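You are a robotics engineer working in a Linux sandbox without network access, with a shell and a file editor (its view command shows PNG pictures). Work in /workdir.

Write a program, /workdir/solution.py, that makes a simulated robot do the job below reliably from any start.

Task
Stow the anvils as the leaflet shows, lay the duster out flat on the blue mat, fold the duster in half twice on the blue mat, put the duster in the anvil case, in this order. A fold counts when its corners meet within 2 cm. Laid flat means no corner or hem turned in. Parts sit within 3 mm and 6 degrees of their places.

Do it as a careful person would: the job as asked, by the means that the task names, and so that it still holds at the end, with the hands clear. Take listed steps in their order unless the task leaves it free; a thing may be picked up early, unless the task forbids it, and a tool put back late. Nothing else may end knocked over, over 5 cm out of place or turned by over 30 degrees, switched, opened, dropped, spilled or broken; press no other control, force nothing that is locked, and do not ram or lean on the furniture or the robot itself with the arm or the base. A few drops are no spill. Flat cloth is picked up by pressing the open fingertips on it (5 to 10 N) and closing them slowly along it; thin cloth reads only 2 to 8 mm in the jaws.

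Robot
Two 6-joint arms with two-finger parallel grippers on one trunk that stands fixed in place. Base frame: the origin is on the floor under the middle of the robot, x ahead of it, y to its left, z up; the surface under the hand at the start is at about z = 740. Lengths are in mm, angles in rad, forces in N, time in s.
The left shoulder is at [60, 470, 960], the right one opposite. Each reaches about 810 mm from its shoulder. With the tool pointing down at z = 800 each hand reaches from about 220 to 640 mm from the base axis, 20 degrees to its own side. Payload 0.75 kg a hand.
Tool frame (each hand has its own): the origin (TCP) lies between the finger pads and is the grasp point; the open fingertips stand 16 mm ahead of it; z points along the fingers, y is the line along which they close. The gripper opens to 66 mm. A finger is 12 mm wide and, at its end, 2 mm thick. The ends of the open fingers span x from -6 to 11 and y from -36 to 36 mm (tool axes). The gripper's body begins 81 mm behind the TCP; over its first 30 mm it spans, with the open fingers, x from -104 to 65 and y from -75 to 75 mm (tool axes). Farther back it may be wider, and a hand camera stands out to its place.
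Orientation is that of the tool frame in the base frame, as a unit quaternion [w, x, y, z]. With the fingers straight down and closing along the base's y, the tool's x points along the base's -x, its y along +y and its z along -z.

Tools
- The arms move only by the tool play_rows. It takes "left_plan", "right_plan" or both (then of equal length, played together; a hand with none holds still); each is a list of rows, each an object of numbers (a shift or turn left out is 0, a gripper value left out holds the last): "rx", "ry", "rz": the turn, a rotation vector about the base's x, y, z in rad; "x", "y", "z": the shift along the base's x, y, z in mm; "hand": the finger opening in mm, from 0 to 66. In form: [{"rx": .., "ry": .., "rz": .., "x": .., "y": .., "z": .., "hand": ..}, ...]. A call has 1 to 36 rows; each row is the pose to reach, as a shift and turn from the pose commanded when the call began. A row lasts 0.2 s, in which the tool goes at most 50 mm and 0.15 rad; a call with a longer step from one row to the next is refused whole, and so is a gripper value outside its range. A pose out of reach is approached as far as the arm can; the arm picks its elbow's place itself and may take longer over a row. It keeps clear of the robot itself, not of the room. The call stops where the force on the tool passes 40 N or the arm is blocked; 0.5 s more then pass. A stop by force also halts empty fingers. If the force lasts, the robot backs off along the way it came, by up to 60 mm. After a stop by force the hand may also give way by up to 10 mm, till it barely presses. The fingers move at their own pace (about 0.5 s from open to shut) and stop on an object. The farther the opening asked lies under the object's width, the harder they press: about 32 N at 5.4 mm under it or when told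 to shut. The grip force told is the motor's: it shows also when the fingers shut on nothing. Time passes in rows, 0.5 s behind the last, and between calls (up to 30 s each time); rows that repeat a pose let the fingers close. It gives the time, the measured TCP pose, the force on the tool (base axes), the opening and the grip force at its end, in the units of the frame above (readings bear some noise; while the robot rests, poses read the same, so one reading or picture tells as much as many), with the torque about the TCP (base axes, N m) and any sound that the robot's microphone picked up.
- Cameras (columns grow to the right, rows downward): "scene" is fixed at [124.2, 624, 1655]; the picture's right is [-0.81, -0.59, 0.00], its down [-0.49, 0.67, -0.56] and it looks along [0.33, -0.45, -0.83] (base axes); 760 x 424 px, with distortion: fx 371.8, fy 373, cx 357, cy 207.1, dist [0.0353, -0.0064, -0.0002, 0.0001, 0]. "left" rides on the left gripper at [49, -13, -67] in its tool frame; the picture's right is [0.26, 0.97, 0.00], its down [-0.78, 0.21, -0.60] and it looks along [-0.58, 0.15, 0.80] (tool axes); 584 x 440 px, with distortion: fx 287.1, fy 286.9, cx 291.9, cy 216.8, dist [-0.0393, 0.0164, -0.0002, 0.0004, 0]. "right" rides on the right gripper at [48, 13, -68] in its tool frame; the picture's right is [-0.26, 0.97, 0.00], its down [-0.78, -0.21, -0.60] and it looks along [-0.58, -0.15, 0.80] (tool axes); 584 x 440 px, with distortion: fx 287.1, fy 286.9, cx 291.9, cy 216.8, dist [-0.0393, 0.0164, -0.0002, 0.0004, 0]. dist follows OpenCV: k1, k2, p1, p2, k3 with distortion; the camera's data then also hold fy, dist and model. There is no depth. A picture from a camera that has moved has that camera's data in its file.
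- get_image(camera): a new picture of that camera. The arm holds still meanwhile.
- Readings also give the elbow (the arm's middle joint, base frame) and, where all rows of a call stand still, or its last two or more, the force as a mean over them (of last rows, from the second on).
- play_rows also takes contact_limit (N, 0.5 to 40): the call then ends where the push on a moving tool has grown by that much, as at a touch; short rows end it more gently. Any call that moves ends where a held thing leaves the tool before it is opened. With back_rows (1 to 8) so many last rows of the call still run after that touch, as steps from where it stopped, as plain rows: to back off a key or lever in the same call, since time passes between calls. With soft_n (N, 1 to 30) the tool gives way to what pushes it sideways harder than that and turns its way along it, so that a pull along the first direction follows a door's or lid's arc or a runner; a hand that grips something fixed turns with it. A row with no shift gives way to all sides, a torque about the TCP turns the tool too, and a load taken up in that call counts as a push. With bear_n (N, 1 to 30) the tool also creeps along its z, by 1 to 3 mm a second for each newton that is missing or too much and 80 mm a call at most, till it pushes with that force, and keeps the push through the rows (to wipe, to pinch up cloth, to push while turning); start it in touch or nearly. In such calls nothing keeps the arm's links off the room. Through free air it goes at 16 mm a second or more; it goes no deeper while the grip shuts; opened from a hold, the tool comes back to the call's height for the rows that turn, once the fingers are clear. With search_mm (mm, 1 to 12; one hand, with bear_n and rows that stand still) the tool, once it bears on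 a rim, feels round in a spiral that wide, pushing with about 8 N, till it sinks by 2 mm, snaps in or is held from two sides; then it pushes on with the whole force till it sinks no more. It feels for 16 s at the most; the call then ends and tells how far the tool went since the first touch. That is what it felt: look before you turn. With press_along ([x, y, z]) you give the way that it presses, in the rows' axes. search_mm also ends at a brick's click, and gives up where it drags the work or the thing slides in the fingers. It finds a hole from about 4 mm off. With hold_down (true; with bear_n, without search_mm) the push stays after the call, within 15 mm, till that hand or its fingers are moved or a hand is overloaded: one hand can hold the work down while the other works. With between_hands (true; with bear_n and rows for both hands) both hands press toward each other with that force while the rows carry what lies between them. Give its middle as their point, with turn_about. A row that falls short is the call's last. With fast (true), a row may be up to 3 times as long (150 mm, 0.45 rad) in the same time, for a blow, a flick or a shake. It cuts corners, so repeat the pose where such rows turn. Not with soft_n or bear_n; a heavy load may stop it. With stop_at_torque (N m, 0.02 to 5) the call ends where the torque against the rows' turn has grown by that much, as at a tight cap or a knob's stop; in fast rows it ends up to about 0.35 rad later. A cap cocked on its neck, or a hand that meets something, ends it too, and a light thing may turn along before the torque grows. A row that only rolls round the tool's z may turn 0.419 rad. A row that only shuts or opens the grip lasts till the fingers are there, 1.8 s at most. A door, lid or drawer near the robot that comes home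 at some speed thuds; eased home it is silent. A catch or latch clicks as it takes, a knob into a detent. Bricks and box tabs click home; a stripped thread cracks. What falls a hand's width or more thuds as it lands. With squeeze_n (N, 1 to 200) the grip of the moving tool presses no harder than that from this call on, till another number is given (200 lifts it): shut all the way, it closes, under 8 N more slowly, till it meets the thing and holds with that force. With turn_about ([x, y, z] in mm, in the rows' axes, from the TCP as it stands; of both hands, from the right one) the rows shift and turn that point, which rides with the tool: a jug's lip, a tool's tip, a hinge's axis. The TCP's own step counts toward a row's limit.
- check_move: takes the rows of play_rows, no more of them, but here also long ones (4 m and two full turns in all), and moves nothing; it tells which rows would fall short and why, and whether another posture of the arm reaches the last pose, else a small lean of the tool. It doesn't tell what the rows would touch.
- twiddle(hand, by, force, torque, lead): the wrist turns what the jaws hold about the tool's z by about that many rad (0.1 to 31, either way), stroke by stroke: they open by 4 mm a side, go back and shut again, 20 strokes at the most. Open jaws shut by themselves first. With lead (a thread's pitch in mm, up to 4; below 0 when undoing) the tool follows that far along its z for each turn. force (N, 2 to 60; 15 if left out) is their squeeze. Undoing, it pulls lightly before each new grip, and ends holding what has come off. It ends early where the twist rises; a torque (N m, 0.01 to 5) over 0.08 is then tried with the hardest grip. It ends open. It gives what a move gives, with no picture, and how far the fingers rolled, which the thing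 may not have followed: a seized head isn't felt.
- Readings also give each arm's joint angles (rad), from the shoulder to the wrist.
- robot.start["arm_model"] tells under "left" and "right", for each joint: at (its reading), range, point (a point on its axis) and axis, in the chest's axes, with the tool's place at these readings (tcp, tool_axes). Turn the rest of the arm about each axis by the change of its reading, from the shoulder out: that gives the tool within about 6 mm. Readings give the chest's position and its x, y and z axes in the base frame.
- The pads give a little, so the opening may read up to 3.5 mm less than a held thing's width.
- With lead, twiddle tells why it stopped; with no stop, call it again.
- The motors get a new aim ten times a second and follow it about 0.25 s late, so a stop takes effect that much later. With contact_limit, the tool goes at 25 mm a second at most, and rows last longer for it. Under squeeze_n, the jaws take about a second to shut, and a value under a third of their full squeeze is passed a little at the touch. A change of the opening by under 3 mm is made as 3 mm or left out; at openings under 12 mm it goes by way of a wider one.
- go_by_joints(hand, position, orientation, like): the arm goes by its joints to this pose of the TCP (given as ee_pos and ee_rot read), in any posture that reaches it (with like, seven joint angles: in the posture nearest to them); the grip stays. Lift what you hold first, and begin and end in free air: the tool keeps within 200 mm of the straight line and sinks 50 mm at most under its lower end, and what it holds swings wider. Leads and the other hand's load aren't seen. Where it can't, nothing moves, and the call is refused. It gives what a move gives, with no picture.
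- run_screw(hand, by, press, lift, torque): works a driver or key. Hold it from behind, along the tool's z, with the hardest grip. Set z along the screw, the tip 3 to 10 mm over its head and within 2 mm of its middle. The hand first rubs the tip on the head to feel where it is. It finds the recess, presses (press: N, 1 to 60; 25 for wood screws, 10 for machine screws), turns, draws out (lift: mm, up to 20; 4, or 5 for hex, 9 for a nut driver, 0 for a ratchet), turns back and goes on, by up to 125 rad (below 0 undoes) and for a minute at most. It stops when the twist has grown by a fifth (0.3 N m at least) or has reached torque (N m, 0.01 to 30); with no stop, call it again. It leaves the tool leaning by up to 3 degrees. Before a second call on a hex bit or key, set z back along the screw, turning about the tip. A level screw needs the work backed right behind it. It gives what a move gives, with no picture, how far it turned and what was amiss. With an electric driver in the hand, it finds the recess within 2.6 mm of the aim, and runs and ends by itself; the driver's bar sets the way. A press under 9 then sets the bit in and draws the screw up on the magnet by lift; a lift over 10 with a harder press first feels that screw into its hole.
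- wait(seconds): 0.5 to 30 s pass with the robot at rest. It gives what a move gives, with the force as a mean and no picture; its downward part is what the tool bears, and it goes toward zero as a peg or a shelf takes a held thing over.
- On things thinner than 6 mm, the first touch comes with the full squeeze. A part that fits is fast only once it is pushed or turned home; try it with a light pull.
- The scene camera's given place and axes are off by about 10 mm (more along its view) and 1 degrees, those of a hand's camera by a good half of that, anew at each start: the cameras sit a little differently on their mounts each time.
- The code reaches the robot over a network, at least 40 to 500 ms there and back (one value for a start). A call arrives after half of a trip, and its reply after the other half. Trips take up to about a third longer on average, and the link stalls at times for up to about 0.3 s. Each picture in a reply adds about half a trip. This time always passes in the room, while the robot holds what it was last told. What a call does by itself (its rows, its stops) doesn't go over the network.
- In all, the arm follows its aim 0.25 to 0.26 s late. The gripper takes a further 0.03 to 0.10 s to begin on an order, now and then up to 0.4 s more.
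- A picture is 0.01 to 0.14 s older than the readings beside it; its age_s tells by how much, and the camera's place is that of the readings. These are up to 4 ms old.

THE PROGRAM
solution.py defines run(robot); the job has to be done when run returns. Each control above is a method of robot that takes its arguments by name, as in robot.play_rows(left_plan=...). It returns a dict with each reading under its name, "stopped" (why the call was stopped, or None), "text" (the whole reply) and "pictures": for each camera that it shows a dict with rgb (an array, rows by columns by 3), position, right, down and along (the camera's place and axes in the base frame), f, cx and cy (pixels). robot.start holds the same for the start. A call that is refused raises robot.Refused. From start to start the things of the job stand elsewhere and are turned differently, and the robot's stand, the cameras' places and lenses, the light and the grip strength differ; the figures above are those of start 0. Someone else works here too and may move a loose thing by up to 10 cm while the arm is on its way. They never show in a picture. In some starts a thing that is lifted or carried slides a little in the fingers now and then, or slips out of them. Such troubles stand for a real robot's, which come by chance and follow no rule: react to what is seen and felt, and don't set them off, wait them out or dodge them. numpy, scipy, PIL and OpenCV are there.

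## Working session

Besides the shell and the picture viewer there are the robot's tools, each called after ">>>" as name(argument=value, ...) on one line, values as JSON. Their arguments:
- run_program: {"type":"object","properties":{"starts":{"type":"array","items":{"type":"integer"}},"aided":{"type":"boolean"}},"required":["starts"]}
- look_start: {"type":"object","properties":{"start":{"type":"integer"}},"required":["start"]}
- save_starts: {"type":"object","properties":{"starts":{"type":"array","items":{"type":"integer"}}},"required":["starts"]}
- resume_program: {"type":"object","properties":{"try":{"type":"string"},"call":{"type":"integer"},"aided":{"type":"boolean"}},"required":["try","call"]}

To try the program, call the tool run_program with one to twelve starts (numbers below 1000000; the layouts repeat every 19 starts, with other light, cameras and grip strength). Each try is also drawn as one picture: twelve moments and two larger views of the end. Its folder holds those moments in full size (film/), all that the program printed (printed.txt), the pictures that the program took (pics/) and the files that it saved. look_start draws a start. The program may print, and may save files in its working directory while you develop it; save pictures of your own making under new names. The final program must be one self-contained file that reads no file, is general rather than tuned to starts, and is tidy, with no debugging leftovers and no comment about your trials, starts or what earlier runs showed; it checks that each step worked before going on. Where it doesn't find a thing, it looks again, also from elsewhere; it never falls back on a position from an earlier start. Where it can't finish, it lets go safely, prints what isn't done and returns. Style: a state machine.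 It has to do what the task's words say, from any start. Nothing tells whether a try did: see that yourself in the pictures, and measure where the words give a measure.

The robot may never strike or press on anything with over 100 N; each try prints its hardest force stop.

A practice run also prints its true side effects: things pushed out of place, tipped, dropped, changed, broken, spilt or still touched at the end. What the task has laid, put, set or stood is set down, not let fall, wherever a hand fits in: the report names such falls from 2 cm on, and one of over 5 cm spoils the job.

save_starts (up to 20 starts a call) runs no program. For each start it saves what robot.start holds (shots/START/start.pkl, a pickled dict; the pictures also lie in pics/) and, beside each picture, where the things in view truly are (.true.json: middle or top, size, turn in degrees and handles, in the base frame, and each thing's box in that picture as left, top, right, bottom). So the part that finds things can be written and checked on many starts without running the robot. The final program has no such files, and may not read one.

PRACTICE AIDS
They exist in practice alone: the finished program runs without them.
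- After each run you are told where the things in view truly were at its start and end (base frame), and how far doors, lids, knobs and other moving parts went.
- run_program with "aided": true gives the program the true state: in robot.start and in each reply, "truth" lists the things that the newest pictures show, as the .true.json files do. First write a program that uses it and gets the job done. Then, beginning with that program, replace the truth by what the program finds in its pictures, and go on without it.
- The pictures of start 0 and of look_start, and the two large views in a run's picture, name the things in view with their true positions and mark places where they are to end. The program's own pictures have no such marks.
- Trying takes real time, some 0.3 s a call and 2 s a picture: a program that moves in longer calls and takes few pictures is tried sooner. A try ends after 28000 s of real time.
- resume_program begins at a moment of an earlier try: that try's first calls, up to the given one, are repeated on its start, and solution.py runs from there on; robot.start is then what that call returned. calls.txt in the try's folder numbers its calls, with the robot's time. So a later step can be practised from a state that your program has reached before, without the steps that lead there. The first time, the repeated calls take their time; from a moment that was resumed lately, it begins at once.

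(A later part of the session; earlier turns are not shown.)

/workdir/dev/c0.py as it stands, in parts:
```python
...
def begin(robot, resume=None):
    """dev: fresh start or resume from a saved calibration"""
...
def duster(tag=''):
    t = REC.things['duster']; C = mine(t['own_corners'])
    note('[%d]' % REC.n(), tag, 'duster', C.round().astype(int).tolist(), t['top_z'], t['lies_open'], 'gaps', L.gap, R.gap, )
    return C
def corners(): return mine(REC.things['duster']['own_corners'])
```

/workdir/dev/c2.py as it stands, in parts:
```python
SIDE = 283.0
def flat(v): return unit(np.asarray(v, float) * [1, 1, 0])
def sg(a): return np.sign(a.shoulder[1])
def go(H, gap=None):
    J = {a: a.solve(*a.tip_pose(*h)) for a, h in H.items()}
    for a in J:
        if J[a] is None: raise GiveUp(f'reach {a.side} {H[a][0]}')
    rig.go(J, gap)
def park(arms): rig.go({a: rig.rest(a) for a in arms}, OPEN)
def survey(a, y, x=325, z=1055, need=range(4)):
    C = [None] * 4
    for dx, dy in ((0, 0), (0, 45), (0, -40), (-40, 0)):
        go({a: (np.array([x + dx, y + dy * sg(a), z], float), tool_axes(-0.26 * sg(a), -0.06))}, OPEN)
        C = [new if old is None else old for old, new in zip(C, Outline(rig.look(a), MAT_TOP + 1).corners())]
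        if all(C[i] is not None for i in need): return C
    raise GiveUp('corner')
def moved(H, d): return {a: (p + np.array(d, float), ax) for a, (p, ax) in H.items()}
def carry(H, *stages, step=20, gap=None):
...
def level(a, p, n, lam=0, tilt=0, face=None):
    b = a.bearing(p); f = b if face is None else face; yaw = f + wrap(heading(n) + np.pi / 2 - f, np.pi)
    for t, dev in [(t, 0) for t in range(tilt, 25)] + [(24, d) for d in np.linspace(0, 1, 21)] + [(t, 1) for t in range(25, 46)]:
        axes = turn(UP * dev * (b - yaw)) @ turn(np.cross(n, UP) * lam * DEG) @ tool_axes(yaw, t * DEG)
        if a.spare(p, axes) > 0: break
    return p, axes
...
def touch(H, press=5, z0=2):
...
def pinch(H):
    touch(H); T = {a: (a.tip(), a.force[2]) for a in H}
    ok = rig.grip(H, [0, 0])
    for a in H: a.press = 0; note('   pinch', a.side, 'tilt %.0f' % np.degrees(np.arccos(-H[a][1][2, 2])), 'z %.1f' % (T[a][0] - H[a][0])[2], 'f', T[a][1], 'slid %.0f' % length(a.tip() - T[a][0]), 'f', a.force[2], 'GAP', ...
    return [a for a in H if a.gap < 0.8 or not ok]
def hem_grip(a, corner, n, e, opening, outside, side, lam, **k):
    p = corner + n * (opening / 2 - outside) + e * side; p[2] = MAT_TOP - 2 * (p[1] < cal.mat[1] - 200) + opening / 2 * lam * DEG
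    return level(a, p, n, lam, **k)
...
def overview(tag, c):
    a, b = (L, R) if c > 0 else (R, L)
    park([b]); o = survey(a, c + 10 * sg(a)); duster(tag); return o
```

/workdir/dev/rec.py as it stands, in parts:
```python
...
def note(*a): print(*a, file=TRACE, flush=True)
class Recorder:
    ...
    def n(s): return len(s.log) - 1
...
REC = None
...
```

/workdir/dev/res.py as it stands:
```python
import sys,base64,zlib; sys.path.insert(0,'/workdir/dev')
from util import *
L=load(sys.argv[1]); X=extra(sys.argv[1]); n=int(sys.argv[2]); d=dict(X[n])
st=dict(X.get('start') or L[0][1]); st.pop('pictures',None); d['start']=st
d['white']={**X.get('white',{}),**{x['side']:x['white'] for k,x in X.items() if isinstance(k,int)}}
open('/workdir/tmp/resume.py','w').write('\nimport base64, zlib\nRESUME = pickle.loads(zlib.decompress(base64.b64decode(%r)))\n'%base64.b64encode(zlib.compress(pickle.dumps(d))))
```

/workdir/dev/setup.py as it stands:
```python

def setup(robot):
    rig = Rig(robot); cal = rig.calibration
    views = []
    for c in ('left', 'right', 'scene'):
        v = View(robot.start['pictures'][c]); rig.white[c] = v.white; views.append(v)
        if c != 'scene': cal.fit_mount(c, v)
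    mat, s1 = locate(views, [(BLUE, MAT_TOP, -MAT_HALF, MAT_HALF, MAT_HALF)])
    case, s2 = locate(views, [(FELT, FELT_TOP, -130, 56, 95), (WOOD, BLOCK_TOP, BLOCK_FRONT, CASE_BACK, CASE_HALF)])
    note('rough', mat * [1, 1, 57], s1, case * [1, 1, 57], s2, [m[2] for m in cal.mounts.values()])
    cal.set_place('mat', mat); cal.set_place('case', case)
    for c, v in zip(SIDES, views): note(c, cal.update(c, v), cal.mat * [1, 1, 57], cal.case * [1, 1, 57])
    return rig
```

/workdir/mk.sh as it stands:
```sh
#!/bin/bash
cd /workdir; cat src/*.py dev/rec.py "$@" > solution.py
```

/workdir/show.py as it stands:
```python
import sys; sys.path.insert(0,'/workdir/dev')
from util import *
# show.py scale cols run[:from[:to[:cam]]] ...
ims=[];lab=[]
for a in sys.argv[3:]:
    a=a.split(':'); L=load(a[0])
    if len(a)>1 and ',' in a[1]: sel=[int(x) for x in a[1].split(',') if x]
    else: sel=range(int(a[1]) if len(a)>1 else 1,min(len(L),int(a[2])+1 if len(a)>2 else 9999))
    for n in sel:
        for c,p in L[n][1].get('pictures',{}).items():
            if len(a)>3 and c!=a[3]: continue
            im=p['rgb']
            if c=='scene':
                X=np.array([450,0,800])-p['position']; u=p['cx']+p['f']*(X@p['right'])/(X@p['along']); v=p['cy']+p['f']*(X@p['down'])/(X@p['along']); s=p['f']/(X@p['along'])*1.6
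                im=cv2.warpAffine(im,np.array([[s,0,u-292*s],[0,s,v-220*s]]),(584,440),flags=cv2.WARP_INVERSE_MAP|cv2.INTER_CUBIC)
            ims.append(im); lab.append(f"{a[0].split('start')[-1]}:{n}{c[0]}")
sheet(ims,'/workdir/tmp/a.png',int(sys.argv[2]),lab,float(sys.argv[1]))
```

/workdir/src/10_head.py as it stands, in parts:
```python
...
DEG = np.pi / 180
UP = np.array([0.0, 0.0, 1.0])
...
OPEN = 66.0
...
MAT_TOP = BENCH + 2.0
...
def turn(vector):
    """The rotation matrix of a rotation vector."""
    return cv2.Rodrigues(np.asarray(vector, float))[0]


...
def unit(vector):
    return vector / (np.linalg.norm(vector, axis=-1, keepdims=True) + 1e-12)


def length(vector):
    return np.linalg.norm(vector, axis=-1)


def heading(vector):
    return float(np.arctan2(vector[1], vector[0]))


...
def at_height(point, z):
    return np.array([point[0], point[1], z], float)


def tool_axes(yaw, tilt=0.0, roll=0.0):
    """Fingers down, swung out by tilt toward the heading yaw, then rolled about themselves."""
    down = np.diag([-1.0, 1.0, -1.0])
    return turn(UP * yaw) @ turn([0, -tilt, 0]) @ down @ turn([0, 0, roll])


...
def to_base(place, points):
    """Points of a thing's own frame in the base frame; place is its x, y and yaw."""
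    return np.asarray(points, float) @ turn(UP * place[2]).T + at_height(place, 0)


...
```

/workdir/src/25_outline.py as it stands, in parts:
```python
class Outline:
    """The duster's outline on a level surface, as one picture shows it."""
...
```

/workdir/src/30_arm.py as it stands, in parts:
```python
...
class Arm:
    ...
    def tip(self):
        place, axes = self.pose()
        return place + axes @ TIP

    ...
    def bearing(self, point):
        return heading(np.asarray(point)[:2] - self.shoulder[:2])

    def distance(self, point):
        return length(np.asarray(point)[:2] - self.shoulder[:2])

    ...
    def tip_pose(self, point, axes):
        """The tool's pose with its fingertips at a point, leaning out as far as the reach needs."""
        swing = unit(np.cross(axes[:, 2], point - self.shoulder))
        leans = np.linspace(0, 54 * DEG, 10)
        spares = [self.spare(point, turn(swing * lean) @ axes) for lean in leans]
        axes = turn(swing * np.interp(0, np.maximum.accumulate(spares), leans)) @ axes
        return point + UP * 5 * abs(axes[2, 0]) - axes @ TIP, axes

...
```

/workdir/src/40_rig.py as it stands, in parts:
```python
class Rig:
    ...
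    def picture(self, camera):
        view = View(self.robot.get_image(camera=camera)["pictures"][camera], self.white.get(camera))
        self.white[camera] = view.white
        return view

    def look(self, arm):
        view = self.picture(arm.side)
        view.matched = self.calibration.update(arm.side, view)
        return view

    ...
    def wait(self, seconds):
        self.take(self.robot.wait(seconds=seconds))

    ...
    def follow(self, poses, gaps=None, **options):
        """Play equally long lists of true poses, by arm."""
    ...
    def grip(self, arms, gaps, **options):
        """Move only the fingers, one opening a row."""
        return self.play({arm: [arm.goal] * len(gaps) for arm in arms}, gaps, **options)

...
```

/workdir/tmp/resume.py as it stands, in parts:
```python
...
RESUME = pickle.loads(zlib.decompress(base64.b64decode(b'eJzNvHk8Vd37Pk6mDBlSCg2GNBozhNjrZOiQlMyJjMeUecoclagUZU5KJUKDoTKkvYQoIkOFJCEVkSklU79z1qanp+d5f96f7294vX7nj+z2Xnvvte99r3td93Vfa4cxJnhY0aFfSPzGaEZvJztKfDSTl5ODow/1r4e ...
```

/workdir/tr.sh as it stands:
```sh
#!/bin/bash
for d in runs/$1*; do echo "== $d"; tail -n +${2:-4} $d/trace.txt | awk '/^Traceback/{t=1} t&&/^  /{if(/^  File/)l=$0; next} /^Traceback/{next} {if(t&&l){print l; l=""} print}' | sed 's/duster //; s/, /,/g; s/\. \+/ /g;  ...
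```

View /workdir/tmp/a.png

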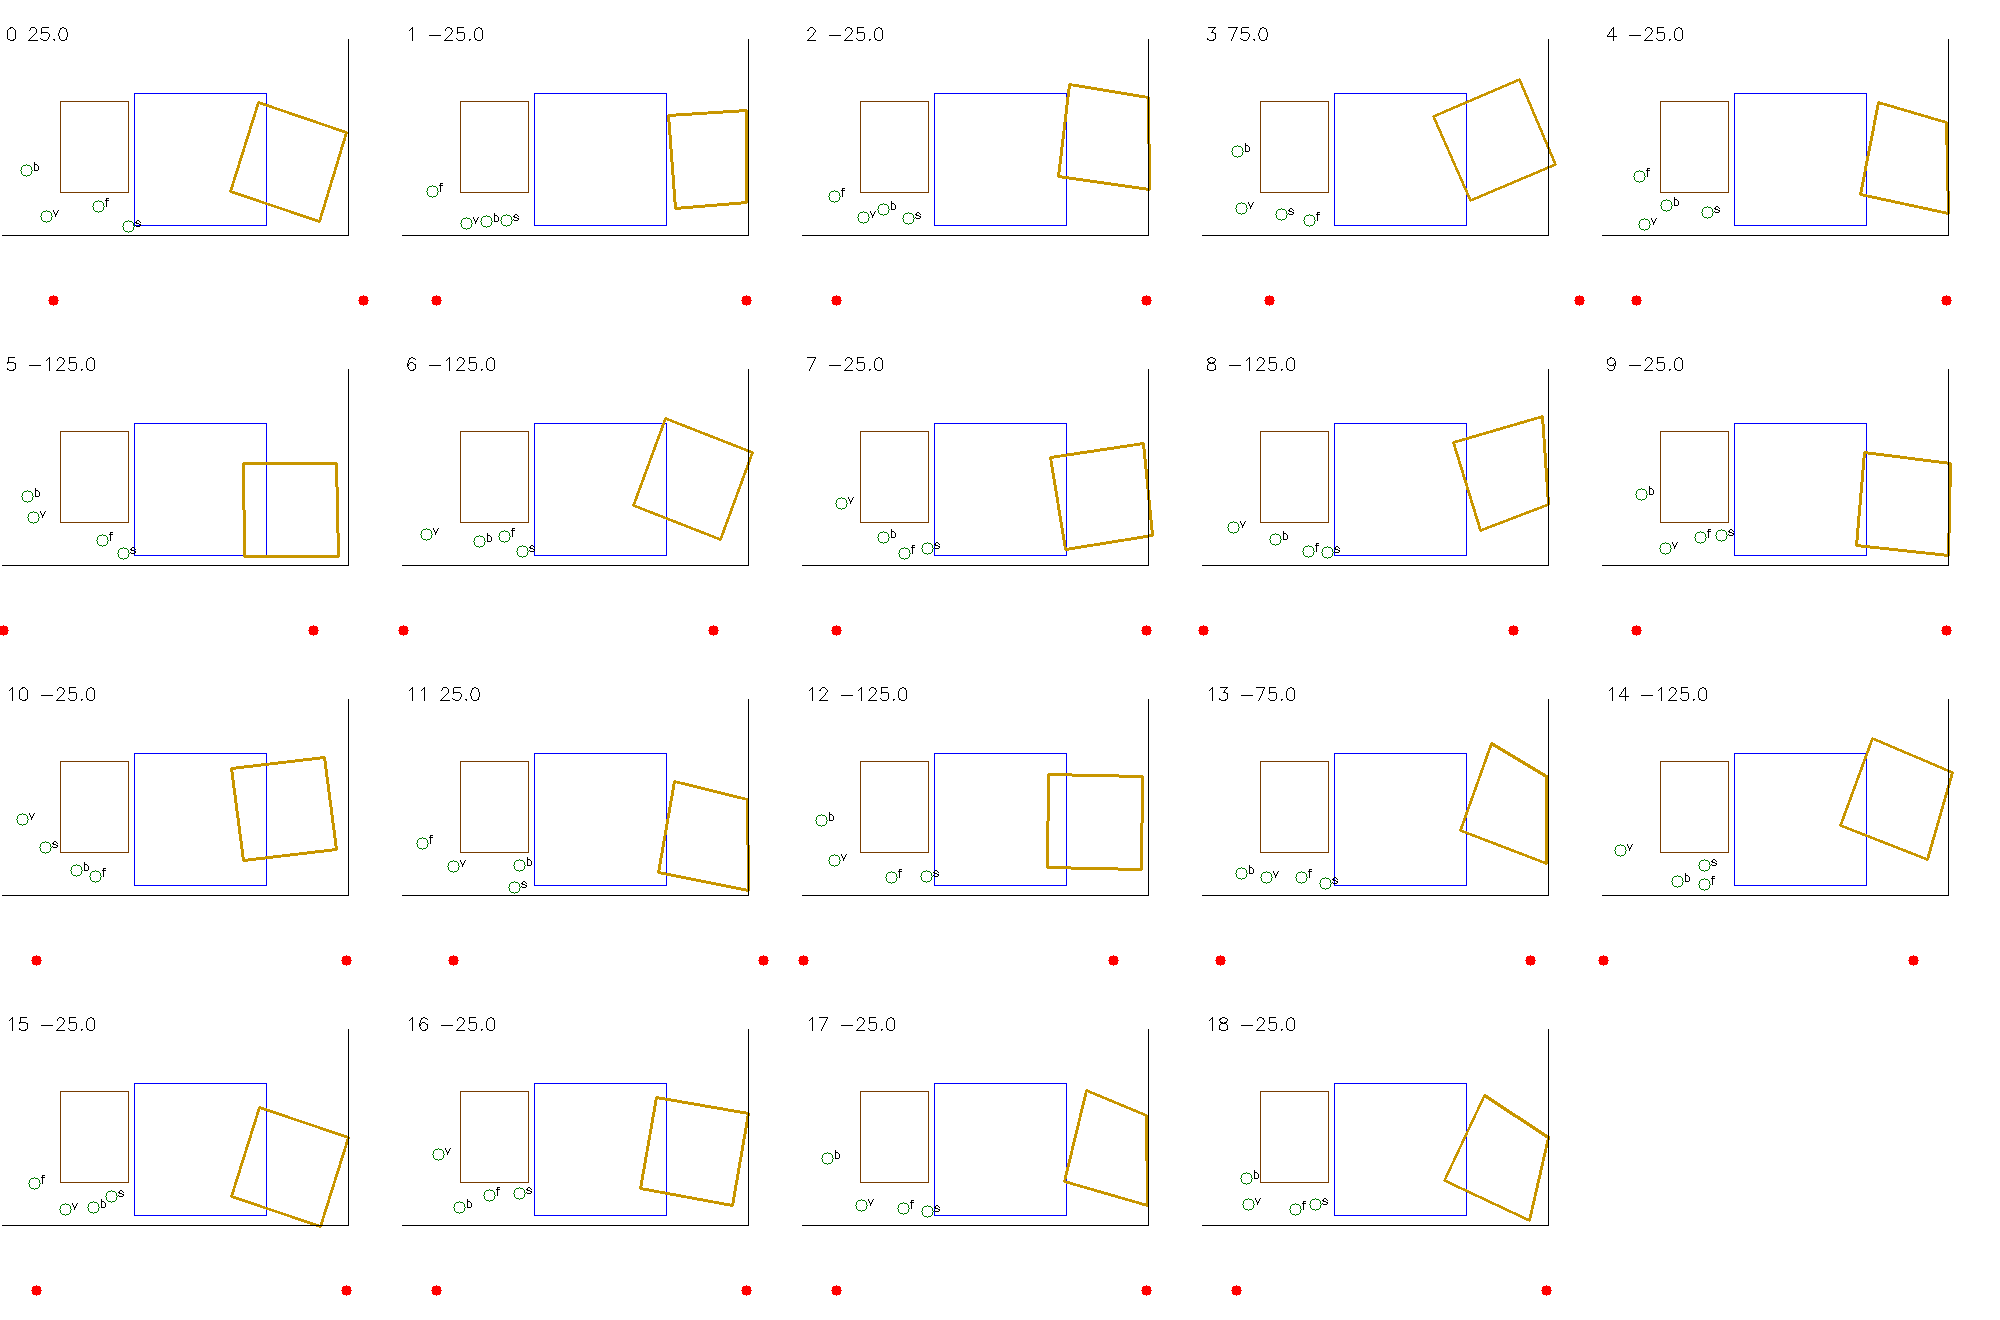

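```bash
cd /workdir; cat > dev/c3.py <<'EOF'
def pairs(tag):
    C = corners(); note('   ', tag, 'corners', C.round().astype(int).tolist(), 'gaps', L.gap, R.gap)
def plan_tow(place, goal):
    best = None
    for s in np.linspace(-105, 105, 43):
        own = np.array([s, SIDE / 2 - 24, MAT_TOP]); p = to_base(place, own); q = to_base(goal, own); yaw = place[2]
        for k in range(20): yaw += np.cross(to_base((0, 0, yaw), own), (q - p) / 20)[2] / (own[:2] @ own[:2] + 108 ** 2)
        cost = abs(yaw - goal[2]) + abs(s) * 0.03 * DEG
        if best is None or cost < best[0]: best = cost, p, q, s
    return best[1:]
def ground(p): return at_height(p, MAT_TOP - 2 * np.clip((cal.mat[1] - 206 - p[1]) / 6, 0, 1))
def cloth_place(tag, y):
    B, A = survey(R, y, 290, need=(0, 1))[:2]; duster(tag); e = flat(B - A)
    return np.r_[((A + B) / 2 + np.cross(e, UP) * SIDE / 2)[:2], heading(e)]
def lay_out(c):
    park([L]); goal = np.array([450, c, 0]); y = cal.mat[1] - 200
    for k in range(3):
        place = cloth_place('tow %d' % k, y); p, q, s = plan_tow(place, goal); note('   plan', place * [1, 1, 57.3], p, q, s)
        if length(q - p) < 14: break
        a = L if L.distance(p) < 700 else R
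        if a is R:
            while R.distance(q) > 590: q = q + unit(p - q) * 3
        yaw = heading(q - p) if a is R else heading(p - q); yaw = (yaw + a.bearing(p)) / 2
        ax = tool_axes(yaw, (-6 if a is R else 6) * DEG); H = {a: (ground(p), ax)}
        if a is L: park([R])
        go(moved(H, UP * 50), 0); touch(H, VAR['press']); note('   touch', a.side, a.force, a.tip() - H[a][0], a.press)
        for t in np.array_split(np.linspace(p, q, 4 + int(length(q - p) / 10))[1:], 3):
            rig.follow({a: [a.tip_pose(ground(u) + UP * 1, ax) for u in t]}); note('      ', a.force, a.tip() - ground(t[-1]))
        a.press = 0; H = {a: (ground(q), ax)}; carry(H, moved(H, UP * 50))
        if a is L: park([L])
        y = min(q[1] - 60, -20)
def fold_once(c):
    FL, NL, NR, FR = overview('flat', c)
    ey = flat(FL + NL - FR - NR); n = np.cross(UP, ey); o = VAR['o1']; ins = 18
    P = {L: at_height((FL + NL) / 2 - ins * ey, MAT_TOP), R: at_height((FR + NR) / 2 + ins * ey, MAT_TOP)}
    H = {a: level(a, P[a], n, 0, face=-sg(a) * np.pi / 2) for a in P}
    go(moved(H, UP * 60), o); pinch(H); pairs('pinched %d' % REC.n())
    w = length(P[L] - P[R]) / 2
    def both(x, z): return {a: (np.array([x, c + sg(a) * w, MAT_TOP + z]), tool_axes(-sg(a) * np.pi / 2)) for a in H}
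    H = carry(H, moved(H, UP * 60), both(P[L][0], 140)); pairs('hanging %d' % REC.n())
    x0 = 335
    H = carry(H, both(x0, 140)); rig.wait(1)
    H = carry(H, both(x0 + 8, 115), both(x0 + 45, 70), both(x0 + 100, 28), both(x0 + 130, 8), step=12); pairs('down %d' % REC.n())
    rig.grip(H, [56]); carry(H, moved(H, UP * 60)); C = corners(); note('   MISS', C[0] - C[3], C[1] - C[2])
EOF
cat > dev/e14.py <<'EOF'
def main(robot):
    global VAR
    begin(robot, globals().get('RESUME')); yc = cal.mat[1]; c = np.sign(yc) * max(abs(yc) - 35, 0)
    VAR = dict(press=3, o1=36); note(VAR)
    lay_out(c); fold_once(c); overview('fold 1', c)
EOF
./mk.sh dev/setup.py dev/c0.py dev/c2.py dev/c3.py dev/e14.py
```

```text
(no output)
```

>>> run_program(starts=[1,13,3,8], aided=true)

```text
start 1: the program ran to its end; ended at 76 s after 47 calls; force stops 7, the hardest at 57 N; side effects: none; picture: runs/023_start1/film.png
truly, at the start (base frame, mm): flat anvil middle [389.0, 484.0, 760.0], turned -168.0 degrees; vee anvil middle [293.0, 381.0, 763.0], turned -87.0 degrees; ball anvil middle [297.0, 320.0, 765.0], turned -93.0 degrees; spot anvil middle [302.0, 257.0, 767.0], turned 33.0 degrees; duster middle [490.0, -375.0, 734.0], its own corners [[356.0, -469.0, 668.0], [636.0, -471.0, 688.0], [619.0, -232.0, 741.0], [338.0, -255.0, 741.0]], 86% lying open; blue mat top [485.0, -25.0, 742.0], turned -90.0 degrees; anvil case top [488.0, 295.0, 748.0], turned -90.0 degrees; anvil case middle [525.0, 295.0, 760.0], turned -90.0 degrees; brass test panel middle [697.0, 630.0, 810.0], turned -90.0 degrees; red terminal nut middle [620.0, 645.0, 751.0], turned 90.0 degrees
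truly, at the end (base frame, mm): flat anvil middle [389.0, 484.0, 760.0], turned -168.0 degrees; vee anvil middle [293.0, 381.0, 763.0], turned -87.0 degrees; ball anvil middle [297.0, 320.0, 765.0], turned -93.0 degrees; spot anvil middle [302.0, 257.0, 767.0], turned 33.0 degrees; duster middle [485.0, -304.0, 744.0], its own corners [[334.0, -436.0, 741.0], [615.0, -450.0, 742.0], [609.0, -226.0, 741.0], [367.0, -228.0, 743.0]], 88% lying open; blue mat top [485.0, -25.0, 742.0], turned -90.0 degrees; anvil case top [488.0, 295.0, 748.0], turned -90.0 degrees; anvil case middle [525.0, 295.0, 760.0], turned -90.0 degrees
eUp('corner')
<run_path>.GiveUp: corner

start 13: the program ran to its end; ended at 135 s after 60 calls; force stops 0; side effects: none; picture: runs/023_start13/film.png
truly, at the start (base frame, mm): flat anvil middle [312.0, 223.0, 760.0], turned -93.0 degrees; vee anvil middle [310.0, 330.0, 763.0], turned 54.0 degrees; ball anvil middle [324.0, 406.0, 765.0], turned -50.0 degrees; spot anvil middle [292.0, 152.0, 767.0], turned -79.0 degrees; duster middle [540.0, -427.0, 734.0], its own corners [[354.0, -520.0, 733.0], [618.0, -519.0, 637.0], [718.0, -351.0, 741.0], [452.0, -257.0, 745.0]], 88% lying open; blue mat top [485.0, -75.0, 742.0], turned -90.0 degrees; anvil case top [488.0, 245.0, 748.0], turned -90.0 degrees; anvil case middle [525.0, 245.0, 760.0], turned -90.0 degrees
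truly, at the end (base frame, mm): flat anvil middle [312.0, 223.0, 760.0], turned -93.0 degrees; vee anvil middle [310.0, 330.0, 763.0], turned 54.0 degrees; ball anvil middle [324.0, 406.0, 765.0], turned -50.0 degrees; spot anvil middle [292.0, 152.0, 767.0], turned -79.0 degrees; duster middle [411.0, -32.0, 744.0], its own corners [[338.0, -177.0, 745.0], [342.0, -175.0, 743.0], [350.0, 107.0, 745.0], [359.0, 105.0, 746.0]], 51% lying open; blue mat top [485.0, -75.0, 742.0], turned -90.0 degrees; anvil case top [488.0, 245.0, 748.0], turned -90.0 degrees; anvil case middle [525.0, 245.0, 760.0], turned -90.0 degrees

start 3: the program ran to its end; ended at 121 s after 63 calls; force stops 0; side effects: none; picture: runs/023_start3/film.png
truly, at the start (base frame, mm): flat anvil middle [303.0, 350.0, 760.0], turned -96.0 degrees; vee anvil middle [337.0, 555.0, 763.0], turned -157.0 degrees; ball anvil middle [510.0, 568.0, 765.0], turned 74.0 degrees; spot anvil middle [321.0, 433.0, 767.0], turned -15.0 degrees; duster middle [546.0, -207.0, 741.0], its own corners [[472.0, -396.0, 723.0], [729.0, -286.0, 742.0], [618.0, -25.0, 743.0], [361.0, -139.0, 741.0]], 100% lying open; blue mat top [485.0, 75.0, 742.0], turned -90.0 degrees; anvil case top [488.0, 395.0, 748.0], turned -90.0 degrees; anvil case middle [525.0, 395.0, 760.0], turned -90.0 degrees
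truly, at the end (base frame, mm): flat anvil middle [303.0, 350.0, 760.0], turned -96.0 degrees; vee anvil middle [337.0, 555.0, 763.0], turned -157.0 degrees; ball anvil middle [510.0, 568.0, 765.0], turned 74.0 degrees; spot anvil middle [321.0, 433.0, 767.0], turned -15.0 degrees; duster middle [410.0, 44.0, 744.0], its own corners [[341.0, -105.0, 745.0], [347.0, -100.0, 743.0], [348.0, 184.0, 743.0], [343.0, 179.0, 745.0]], 52% lying open; blue mat top [485.0, 75.0, 742.0], turned -90.0 degrees; anvil case top [488.0, 395.0, 748.0], turned -90.0 degrees

start 8: the program ran to its end; ended at 52 s after 28 calls; force stops 1, the hardest at 40 N; side effects: none; picture: runs/023_start8/film.png
truly, at the start (base frame, mm): flat anvil middle [300.0, 152.0, 760.0], turned -82.0 degrees; vee anvil middle [372.0, 379.0, 763.0], turned -30.0 degrees; ball anvil middle [335.0, 251.0, 765.0], turned 136.0 degrees; spot anvil middle [295.0, 94.0, 767.0], turned 74.0 degrees; duster middle [537.0, -457.0, 738.0], its own corners [[441.0, -576.0, 667.0], [709.0, -558.0, 742.0], [630.0, -286.0, 743.0], [361.0, -370.0, 741.0]], 96% lying open; blue mat top [485.0, -125.0, 742.0], turned -90.0 degrees; anvil case top [488.0, 195.0, 748.0], turned -90.0 degrees; anvil case middle [525.0, 195.0, 760.0], turned -90.0 degrees
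truly, at the end (base frame, mm): flat anvil middle [300.0, 152.0, 760.0], turned -82.0 degrees; vee anvil middle [372.0, 379.0, 763.0], turned -30.0 degrees; ball anvil middle [335.0, 251.0, 765.0], turned 136.0 degrees; spot anvil middle [295.0, 94.0, 767.0], turned 74.0 degrees; duster middle [530.0, -442.0, 740.0], its own corners [[421.0, -581.0, 691.0], [695.0, -554.0, 742.0], [631.0, -278.0, 743.0], [364.0, -340.0, 741.0]], 100% lying open; blue mat top [485.0, -125.0, 742.0], turned -90.0 degrees; anvil case top [488.0, 195.0, 748.0], turned -90.0 degrees; anvil case middle [525.0, 195.0, 760.0], turned -90.0 degrees
eUp('corner')
<run_path>.GiveUp: corner
```

```bash
cd /workdir; ./tr.sh 023 5; python top.py 380 1 4 023:flat,fold_1
```

```text
== runs/023_start1
[13] tow 0 [[358,-473,668],[638,-475,688],[621,-236,741],[340,-259,741]] 745.0 0.86 gaps 66.1 66.1
 plan [489.8 -389.7 4.1] [471.5 -273.2 742 ] [440 117.5 742 ] -10.0
 touch right [-1.8 -1.1 6.7] [-1.5 -0.7 2.6] 2
 [16] play_rows stopped in row 9 (right hand): the force on the tool passed its limit at 40 N (the readings are from after the stop); the commanded pose is now the measur
 [8.1 4.7 3.1] [7.7 -46.7 1.2]
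 [-11.4 -9.3 2 ] [3.4 6.1 11.2]
 [5.9 5.9 -0.9] [4.1 4.9 8.3]
[22] tow 1 [[340,-482,716],[621,-483,720],[610,-230,741],[351,-230,741]] 762.0 0.92 gaps 66.1 65.7
 plan [479.1 -373.2 -0.7] [470.5 -255.6 742 ] [440 117.5 742 ] -10.0
 touch right [-4.1 -2.9 7.7] [-1.5 -1.5 3.3] 2
 [25] play_rows stopped in row 9 (right hand): the force on the tool passed its limit at 40 N (the readings are from after the stop); the commanded pose is now the measur
 [6.3 4.2 3.5] [8.6 -60.4 1.4]
 [26] play_rows stopped in row 3 (right hand): the force on the tool passed its limit at 48 N (the readings are from after the stop); the commanded pose is now the measur
 [8.3 5.5 3.4] [15.6 -131.8 1.6]
 [-12 -13.7 2.8] [4.4 6.9 14 ]
[31] tow 2 [[328,-449,741],[610,-465,742],[610,-230,741],[365,-235,743]] 775.0 0.9 gaps 66.1 65.7
 plan [477.5 -373.4 -10.7] [489.6 -256.1 742 ] [440 117.5 742 ] -10.0
 touch right [-6.5 -2.3 8.3] [-2.1 -1.3 2.7] 2
 [34] play_rows stopped in row 9 (right hand): the force on the tool passed its limit at 40 N (the readings are from after the stop); the commanded pose is now the measur
 [8.8 5.3 2.9] [11.9 -58.6 1.4]
 [35] play_rows stopped in row 3 (right hand): the force on the tool passed its limit at 48 N (the readings are from after the stop); the commanded pose is now the measur
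 [8.8 5.8 2 ] [22 -128.9 1.7]
 [36] play_rows stopped in row 3 (right hand): the force on the tool passed its limit at 57 N (the readings are from after the stop); the commanded pose is now the measur
 [9 5.1 2.5] [32.1 -198.7 1.7]
 [37] play_rows stopped in row 3 (right hand): the force on the tool passed its limit at 47 N (the readings are from after the stop); the commanded pose is now the measur
 File "solution.py",line 965,in survey
<run_path>.GiveUp: corner

== runs/023_start13
[13] tow 0 [[353,-521,733],[617,-519,637],[717,-351,741],[451,-258,745]] 745.0 0.88 gaps 65.9 65.9
 plan [537 -438.4 -19.7] [548.4 -317.6 742 ] [420 76.5 742 ] -30.0
 touch right [-2.7 -1.5 7.8] [-1.1 -1.6 3.1] 2
 [-9.4 -3.3 3.2] [0.9 -3 3.7]
 [-10.8 -10 3.6] [8.3 -12.6 2.5]
 [2.8 3.1 2.2] [1 2.6 3.8]
[21] tow 1 [[356,-482,741],[627,-536,707],[703,-281,741],[434,-211,743]] 744.0 1.0 gaps 65.9 65.7
 plan [532.1 -383.6 -15 ] [533.5 -262.4 742 ] [420 76.5 742 ] -30.0
 touch right [-6 -1.5 7 ] [-1.5 -1.4 3.4] 2
 [-9.8 -9.1 4.7] [5.5 -6.4 3.7]
 [-10.7 -11.5 4.6] [5.2 -6 4 ]
 [-7.2 -10.9 4.5] [8.5 -6.3 2.5]
[29] tow 2 [[340,-298,741],[615,-317,742],[641,-35,743],[361,-15,743]] 744.0 1.0 gaps 65.9 65.7
 plan [489.9 -167.1 -4.4] [464.1 -47.3 742 ] [415 76.5 742 ] -35.0
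 touch left [-5.6 5.8 5.6] [-1.2 -0.5 4.3] 4.2
 [0.4 -1.7 3.3] [-0.6 -6.3 3.5]
 [10.5 -13.4 -1.5] [-2.1 -2.7 2.5]
 [7.6 -8.3 -2.6] [-1.2 -4.4 2.7]
[43] flat [[304,-184,743],[577,-191,744],[591,92,743],[310,99,743]] 744.0 1.0 gaps 65.7 65.7
 pinch left tilt 0 z 2.0 f 9.7 slid 2 f 8.4 GAP 3.4
 pinch right tilt 0 z 2.4 f 7.8 slid 0 f 7.6 GAP 2.7
 pinched 47 corners [[313,-182,743],[566,-188,744],[572,96,743],[333,100,743]] gaps 3.4 2.7
 hanging 48 corners [[454,-176,754],[457,-177,757],[451,105,758],[442,102,772]] gaps 2.5 2.7
 down 51 corners [[337,-178,745],[341,-176,743],[349,106,745],[359,104,746]] gaps 2.7 2.7
 MISS [-20.7 -282 -1 ] [-7.7 -282 -2 ]
[60] fold 1 [[337,-178,745],[341,-176,743],[349,106,745],[358,104,746]] 759.0 0.51 gaps 65.9 65.9
== runs/023_start3
[13] tow 0 [[467,-398,723],[724,-288,742],[613,-27,743],[356,-141,741]] 744.0 1.0 gaps 66.1 66.1
 plan [540.1 -215.1 23.3] [456.8 -123 742 ] [410 155.2 742 ] -40.0
 touch right [-2 -1.1 5.7] [-0 -1.4 2.5] 2
 [-10.7 -13.8 4.3] [5 -4.5 2.9]
 [-10.7 -15 4.8] [6.1 -6.4 2 ]
 [-9.3 -12.1 3.2] [13.1 -10.6 3.1]
[21] tow 1 [[380,-301,741],[656,-252,742],[610,28,743],[334,-23,743]] 744.0 1.0 gaps 66.1 65.5
 plan [496.2 -138 9.8] [446.7 -27.3 742 ] [420 155.2 742 ] -30.0
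 touch left [7.4 -8.5 7.7] [-1.3 -0.7 0.9] 11.8
 [10.6 -15.5 3.7] [-9.6 -9.5 0.1]
 [8.1 -12.4 2.1] [-8.9 -9.5 -0.6]
 [6.7 -10 1.7] [-7.1 -7.9 -0.6]
[35] tow 2 [[287,-109,743],[562,-126,744],[587,156,743],[306,175,743]] 744.0 1.0 gaps 65.8 65.5
 plan [436 24 -4.1] [549.2 133.6 742 ] [555 155.2 742 ] 105.0
 touch left [7.3 -5.1 8.4] [-1.1 0.3 -1.2] 5.9
 [17.3 -13.5 -1.3] [-4.3 -6.2 -0.5]
 [16.5 -13.5 -2 ] [-6.8 -9.5 -1.1]
 [15.4 -13.2 -2.6] [-7.6 -11 -1.3]
[48] flat [[289,-109,743],[570,-118,744],[586,165,743],[306,175,743]] 746.0 1.0 gaps 65.8 65.5
 pinch left tilt 0 z -2.3 f 9.0 slid 1 f 10.2 GAP 2.1
 pinch right tilt 0 z 0.9 f 11.1 slid 1 f 8.3 GAP 2.1
 pinched 54 corners [[300,-108,743],[553,-118,744],[570,165,743],[318,175,743]] gaps 2.1 2.1
 hanging 55 corners [[443,-107,753],[446,-102,757],[438,180,759],[434,177,759]] gaps 2.1 2.1
 down 58 corners [[338,-107,745],[343,-102,743],[344,182,743],[339,177,745]] gaps 2.1 2.1
 MISS [-2.3 -284 0 ] [-1.3 -284 0 ]
[63] fold 1 [[336,-107,745],[342,-102,743],[344,182,743],[339,177,745]] 757.0 0.52 gaps 66.1 65.5
== runs/023_start8
[13] tow 0 [[448,-573,667],[716,-554,742],[635,-282,743],[367,-368,741]] 745.0 0.96 gaps 66.0 66.0
 plan [541.5 -460.7 17.3] [482.8 -355.9 742 ] [425 30 742] -25.0
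 touch right [-4.9 -1.5 7.2] [-1.9 -0.3 3.9] 2
 [16] play_rows stopped in row 12 (right hand): the force on the tool passed its limit at 40 N (the readings are from after the stop); the commanded pose is now the measu
 [8.4 2.6 3.6] [15.8 -94.7 1.6]
 [-10.4 -8.6 2 ] [4.4 4.1 10.8]
 [-8.6 -10.3 2.4] [3.1 4.4 9.9]
 File "solution.py",line 965,in survey
<run_path>.GiveUp: corner
```

View /workdir/tmp/a.png

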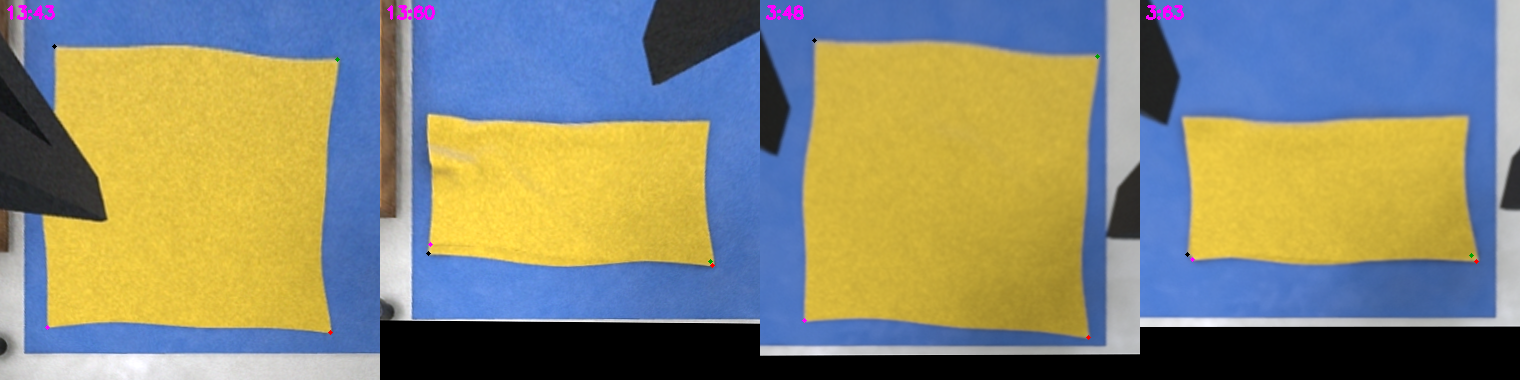

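```bash
cd /workdir; cat > dev/e15.py <<'EOF'
def main(robot):
    global VAR
    begin(robot, RESUME); yc = cal.mat[1]; c = np.sign(yc) * max(abs(yc) - 35, 0)
    FL, NL, NR, FR = overview('fold 1', c); park([R])
    ey = flat(FL + NL - FR - NR); ex = np.cross(ey, UP)
    H = {L: level(L, at_height((NL + NR) / 2 + 12 * ex, MAT_TOP + 1), ey, 0, tilt=5, face=0)}
    go(moved(H, UP * 50), 66); touch(H, 9); note(L.force); rig.grip(H, [0, 0]); L.press = 0; pairs('pinched')
    H = carry(H, moved(H, UP * 50)); pairs('lifted'); rig.look(L); rig.picture('scene')
EOF
python dev/res.py 023_start13 60; ./mk.sh tmp/resume.py dev/setup.py dev/c0.py dev/c2.py dev/c3.py dev/e15.py
```

```text
(no output)
```

>>> resume_program(try="023_start13", call=60, aided=true)

```text
start 13: the program ran to its end; ended at 167 s after 17 calls; force stops 0; side effects: ac cloth is still touched; picture: runs/024_start13/film.png
truly, at the start (base frame, mm): flat anvil middle [312.0, 223.0, 760.0], turned -93.0 degrees; vee anvil middle [310.0, 330.0, 763.0], turned 54.0 degrees; ball anvil middle [324.0, 406.0, 765.0], turned -50.0 degrees; spot anvil middle [292.0, 152.0, 767.0], turned -79.0 degrees; duster middle [540.0, -427.0, 734.0], its own corners [[354.0, -520.0, 733.0], [618.0, -519.0, 637.0], [718.0, -351.0, 741.0], [452.0, -257.0, 745.0]], 88% lying open; blue mat top [485.0, -75.0, 742.0], turned -90.0 degrees; anvil case top [488.0, 245.0, 748.0], turned -90.0 degrees; anvil case middle [525.0, 245.0, 760.0], turned -90.0 degrees
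truly, at the end (base frame, mm): flat anvil middle [312.0, 223.0, 760.0], turned -93.0 degrees; spot anvil middle [292.0, 152.0, 767.0], turned -79.0 degrees; duster middle [402.0, -34.0, 754.0], its own corners [[308.0, -125.0, 743.0], [342.0, -175.0, 743.0], [350.0, 107.0, 746.0], [321.0, 41.0, 743.0]], 49% lying open; blue mat top [485.0, -75.0, 742.0], turned -90.0 degrees; anvil case top [488.0, 245.0, 748.0], turned -90.0 degrees; anvil case middle [525.0, 245.0, 760.0], turned -90.0 degrees
```

```bash
cd /workdir; ./tr.sh 024 1
```

```text
== runs/024_start13
[8] fold 1 [[337,-178,745],[341,-176,743],[349,106,745],[358,104,746]] 759.0 0.51 gaps 65.9 65.9
[1.4 -4.9 13.8]
 pinched corners [[316,-144,743],[341,-176,743],[349,106,746],[327,63,743]] gaps 4.8 65.9
 lifted corners [[307,-127,743],[341,-176,743],[349,106,746],[321,42,743]] gaps 4.2 65.9
```

```bash
cd /workdir; cat > dev/c4.py <<'EOF'
def edge_at(o, p, n):
    d = o.points - p; near = abs(d @ np.cross(n, UP)) < 8
    return p + n * (d[near] @ n).min()
def fold_twice(c):
    FL, NL, NR, FR = overview('fold 1', c); o = Outline(rig.look(L if c > 0 else R), MAT_TOP + 2)
    near, far = (R, L) if c > 0 else (L, R); park([far])
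    ey = flat(FL + NL - FR - NR); ex = np.cross(ey, UP); op, out, lam = VAR['two']
    hem = edge_at(o, (NL + NR) / 2, ex); crease = edge_at(o, (FL + FR) / 2, -ex); note('   hem', hem, crease)
    Hn = {near: hem_grip(near, hem, ex, ey, op, out, 0, lam, face=-sg(near) * np.pi / 2, tilt=10)}
    go(moved(Hn, UP * 50), op); pinch(Hn); pairs('near pinched'); rig.look(near)
    p, ax = Hn[near]; Hn = carry(Hn, {near: (p + UP * 5, turn([0, -20 * DEG, 0]) @ ax)})
    o2 = VAR['o2']; Hf = {far: level(far, at_height(crease - (16 + op / 2 - 2) * ex, MAT_TOP + 1), ey, 0, face=0)}
    go(moved(Hf, (50, 60 * sg(far), 110)), o2); rig.look(far); go(moved(Hf, UP * 50)); rig.look(far); pinch(Hf); pairs('far pinched')
    H0 = H = {**Hn, **Hf}
    H = carry(H, moved(H, UP * 140)); rig.picture('scene'); pairs('hanging %d' % REC.n())
    y0 = -65 - H[far][0][1] - 10 * sg(near)
    H = carry(H, moved(H0, (0, y0, 140))); rig.wait(1)
    H = carry(H, *[moved(H0, (0, y0 + d, z)) for d, z in ((8, 115), (45, 70), (100, 28), (130, 9))], step=12); pairs('down %d' % REC.n())
    rig.grip(H, [40]); H = carry(H, moved(H, UP * 60))
    go({far: moved(H, (30, 100 * sg(far), 70))[far]}, OPEN); park([far]); survey(near, 0, 340, 900, ()); duster('fold 2')
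EOF
cat > dev/e15.py <<'EOF'
def main(robot):
    global VAR
    begin(robot, RESUME); yc = cal.mat[1]; c = np.sign(yc) * max(abs(yc) - 35, 0)
    VAR = dict(two=(50, 6, 4.5), o2=36); fold_twice(c)
EOF
./mk.sh tmp/resume.py dev/setup.py dev/c0.py dev/c2.py dev/c3.py dev/c4.py dev/e15.py
```

```text
(no output)
```

>>> resume_program(try="023_start13", call=60, aided=true)

```text
start 13: the program ran to its end; ended at 210 s after 35 calls; force stops 0; side effects: none; picture: runs/025_start13/film.png
truly, at the start (base frame, mm): flat anvil middle [312.0, 223.0, 760.0], turned -93.0 degrees; vee anvil middle [310.0, 330.0, 763.0], turned 54.0 degrees; ball anvil middle [324.0, 406.0, 765.0], turned -50.0 degrees; spot anvil middle [292.0, 152.0, 767.0], turned -79.0 degrees; duster middle [540.0, -427.0, 734.0], its own corners [[354.0, -520.0, 733.0], [618.0, -519.0, 637.0], [718.0, -351.0, 741.0], [452.0, -257.0, 745.0]], 88% lying open; blue mat top [485.0, -75.0, 742.0], turned -90.0 degrees; anvil case top [488.0, 245.0, 748.0], turned -90.0 degrees; anvil case middle [525.0, 245.0, 760.0], turned -90.0 degrees
truly, at the end (base frame, mm): flat anvil middle [312.0, 223.0, 760.0], turned -93.0 degrees; vee anvil middle [310.0, 330.0, 763.0], turned 54.0 degrees; ball anvil middle [324.0, 406.0, 765.0], turned -50.0 degrees; spot anvil middle [292.0, 152.0, 767.0], turned -79.0 degrees; duster middle [355.0, 32.0, 755.0], its own corners [[319.0, -68.0, 743.0], [376.0, 121.0, 743.0], [322.0, 148.0, 747.0], [300.0, -23.0, 743.0]], 27% lying open; blue mat top [485.0, -75.0, 742.0], turned -90.0 degrees; anvil case top [488.0, 245.0, 748.0], turned -90.0 degrees; anvil case middle [525.0, 245.0, 760.0], turned -90.0 degrees
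```

```bash
cd /workdir; ./tr.sh 025 1; python show.py 0.8 3 025_start13:9
```

```text
== runs/025_start13
[8] fold 1 [[337,-178,745],[341,-176,743],[350,106,745],[359,104,746]] 759.0 0.51 gaps 65.9 65.9
 hem [337.6 -35.1 743 ] [478.2 -32.4 743 ]
 pinch left tilt 11 z 1.6 f 9.8 slid 9 f 7.2 GAP 6.5
 near pinched corners [[321,-171,743],[341,-175,743],[347,103,743],[330,88,744]] gaps 6.5 65.9
 pinch right tilt 0 z 0.2 f 8.5 slid 2 f 7.7 GAP 0.0
 far pinched corners [[419,297,942],[352,317,741],[297,279,750],[250,262,950]] gaps 4.2 0.0
 [25] CLOSE {'arms': 9}
 hanging 26 corners [[338,-101,787],[384,151,743],[320,189,744],[318,-66,793]] gaps 4.2 0.0
 [29] CLOSE {'arms': 6}
 down 29 corners [[326,-77,743],[377,120,743],[322,147,747],[303,-26,745]] gaps 4.2 0.0
 [30] CLOSE {'arms': 3}
 [32] CLOSE {'arms': 5}
[35] fold 2 [[319,-68,743],[377,121,743],[323,148,747],[301,-23,743]] 790.0 0.27 gaps 65.9 65.9
```

View /workdir/tmp/a.png

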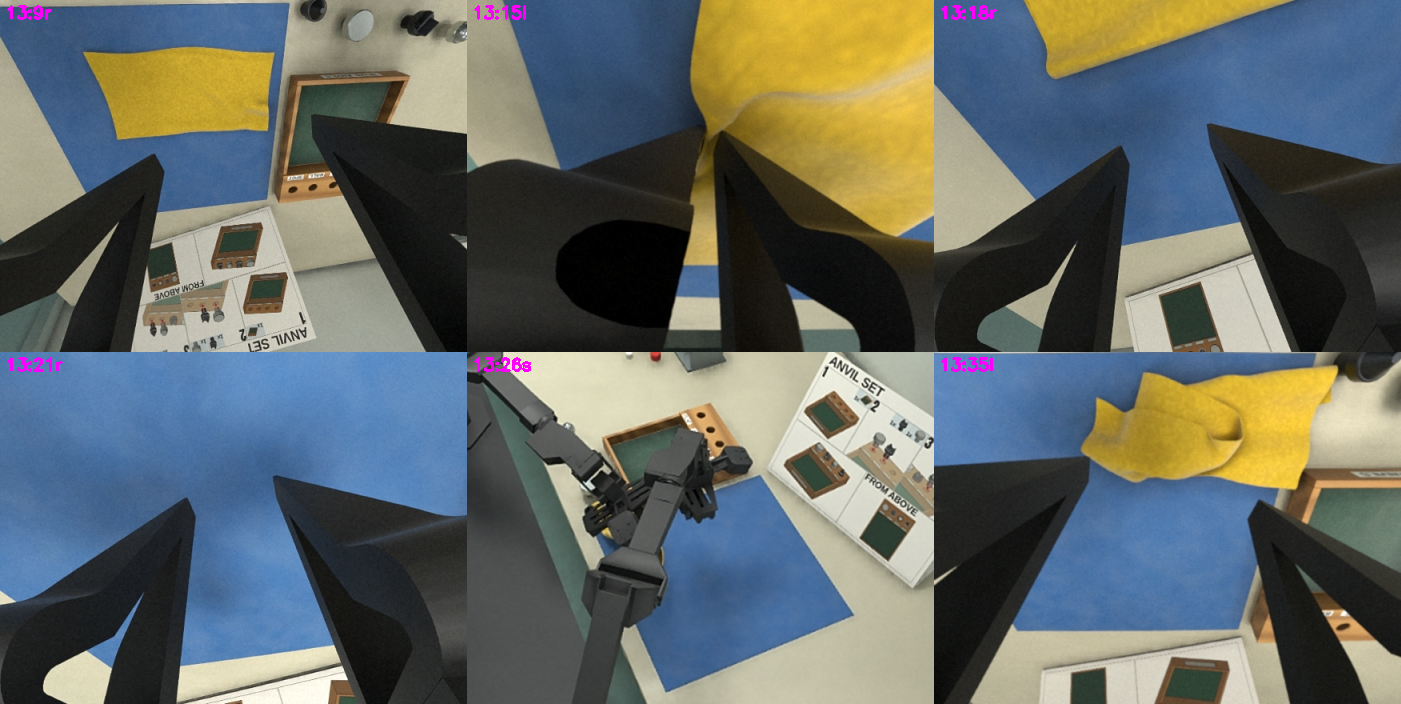

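```bash
cd /workdir; cat > dev/c4.py <<'EOF'
def edge_at(o, p, n):
    d = o.points - p; near = abs(d @ np.cross(n, UP)) < 8
    return p + n * (d[near] @ n).min()
def fold_twice(c):
    FL, NL, NR, FR = overview('fold 1', c); o = Outline(rig.look(L if c > 0 else R), MAT_TOP + 2)
    near, far = (R, L) if c > 0 else (L, R); park([far])
    ey = flat(FL + NL - FR - NR); ex = np.cross(ey, UP); o2 = VAR['o2']
    hem = edge_at(o, (NL + NR) / 2, ex); crease = edge_at(o, (FL + FR) / 2, -ex); note('   hem', hem, crease)
    H = {near: level(near, at_height(hem + VAR['in'] * ex, MAT_TOP), ey, 0, tilt=20, face=0), far: level(far, at_height(crease - 13 * ex, MAT_TOP + 1), ey, 0, face=0)}
    go({near: moved(H, UP * 40)[near]}, o2); hem = edge_at(Outline(rig.look(near), MAT_TOP + 1), hem, ex); note('   hem', hem)
    H[near] = level(near, at_height(hem + VAR['in'] * ex, MAT_TOP), ey, 0, tilt=20, face=0)
    go({far: moved(H, (50, 60 * sg(far), 110))[far]}, o2); go({far: moved(H, UP * 40)[far]})
    pinch(H); pairs('pinched'); rig.look(near); rig.look(far)
    H0 = H
    H = carry(H, moved(H, UP * 140)); rig.picture('scene'); pairs('hanging %d' % REC.n())
    y0 = -65 - H[far][0][1] - 10 * sg(near)
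    H = carry(H, moved(H0, (0, y0, 140))); rig.wait(1)
    H = carry(H, *[moved(H0, (0, y0 + d, z)) for d, z in ((8, 115), (45, 70), (100, 28), (130, 9))], step=12); pairs('down %d' % REC.n())
    rig.grip(H, [40]); H = carry(H, moved(H, UP * 60))
    go({far: moved(H, (30, 100 * sg(far), 70))[far]}, OPEN); park([far]); survey(near, 0, 340, 900, ()); duster('fold 2')
EOF
cat > dev/e15.py <<'EOF'
def main(robot):
    global VAR
    begin(robot, RESUME); yc = cal.mat[1]; c = np.sign(yc) * max(abs(yc) - 35, 0)
    VAR = {'in': 9, 'o2': 40}; fold_twice(c)
EOF
./mk.sh tmp/resume.py dev/setup.py dev/c0.py dev/c2.py dev/c3.py dev/c4.py dev/e15.py
```

```text
(no output)
```

>>> resume_program(try="023_start13", call=60, aided=true)

```text
start 13: the program ran to its end; ended at 180 s after 24 calls; force stops 0; side effects: ac cloth is still touched; picture: runs/026_start13/film.png
truly, at the start (base frame, mm): flat anvil middle [312.0, 223.0, 760.0], turned -93.0 degrees; vee anvil middle [310.0, 330.0, 763.0], turned 54.0 degrees; ball anvil middle [324.0, 406.0, 765.0], turned -50.0 degrees; spot anvil middle [292.0, 152.0, 767.0], turned -79.0 degrees; duster middle [540.0, -427.0, 734.0], its own corners [[354.0, -520.0, 733.0], [618.0, -519.0, 637.0], [718.0, -351.0, 741.0], [452.0, -257.0, 745.0]], 88% lying open; blue mat top [485.0, -75.0, 742.0], turned -90.0 degrees; anvil case top [488.0, 245.0, 748.0], turned -90.0 degrees; anvil case middle [525.0, 245.0, 760.0], turned -90.0 degrees
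truly, at the end (base frame, mm): vee anvil middle [310.0, 330.0, 763.0], turned 54.0 degrees; ball anvil middle [324.0, 406.0, 765.0], turned -50.0 degrees; spot anvil middle [292.0, 152.0, 767.0], turned -79.0 degrees; duster middle [413.0, -41.0, 770.0], its own corners [[330.0, -96.0, 743.0], [335.0, -88.0, 743.0], [353.0, -62.0, 743.0], [360.0, -49.0, 743.0]], 20% lying open; blue mat top [485.0, -75.0, 742.0], turned -90.0 degrees; anvil case top [488.0, 245.0, 748.0], turned -90.0 degrees; anvil case middle [525.0, 245.0, 760.0], turned -90.0 degrees; leaflet middle [856.0, -41.0, 873.0], turned -74.0 degrees
^^^^^^^^^^
<run_path>.GiveUp: arms meet
```

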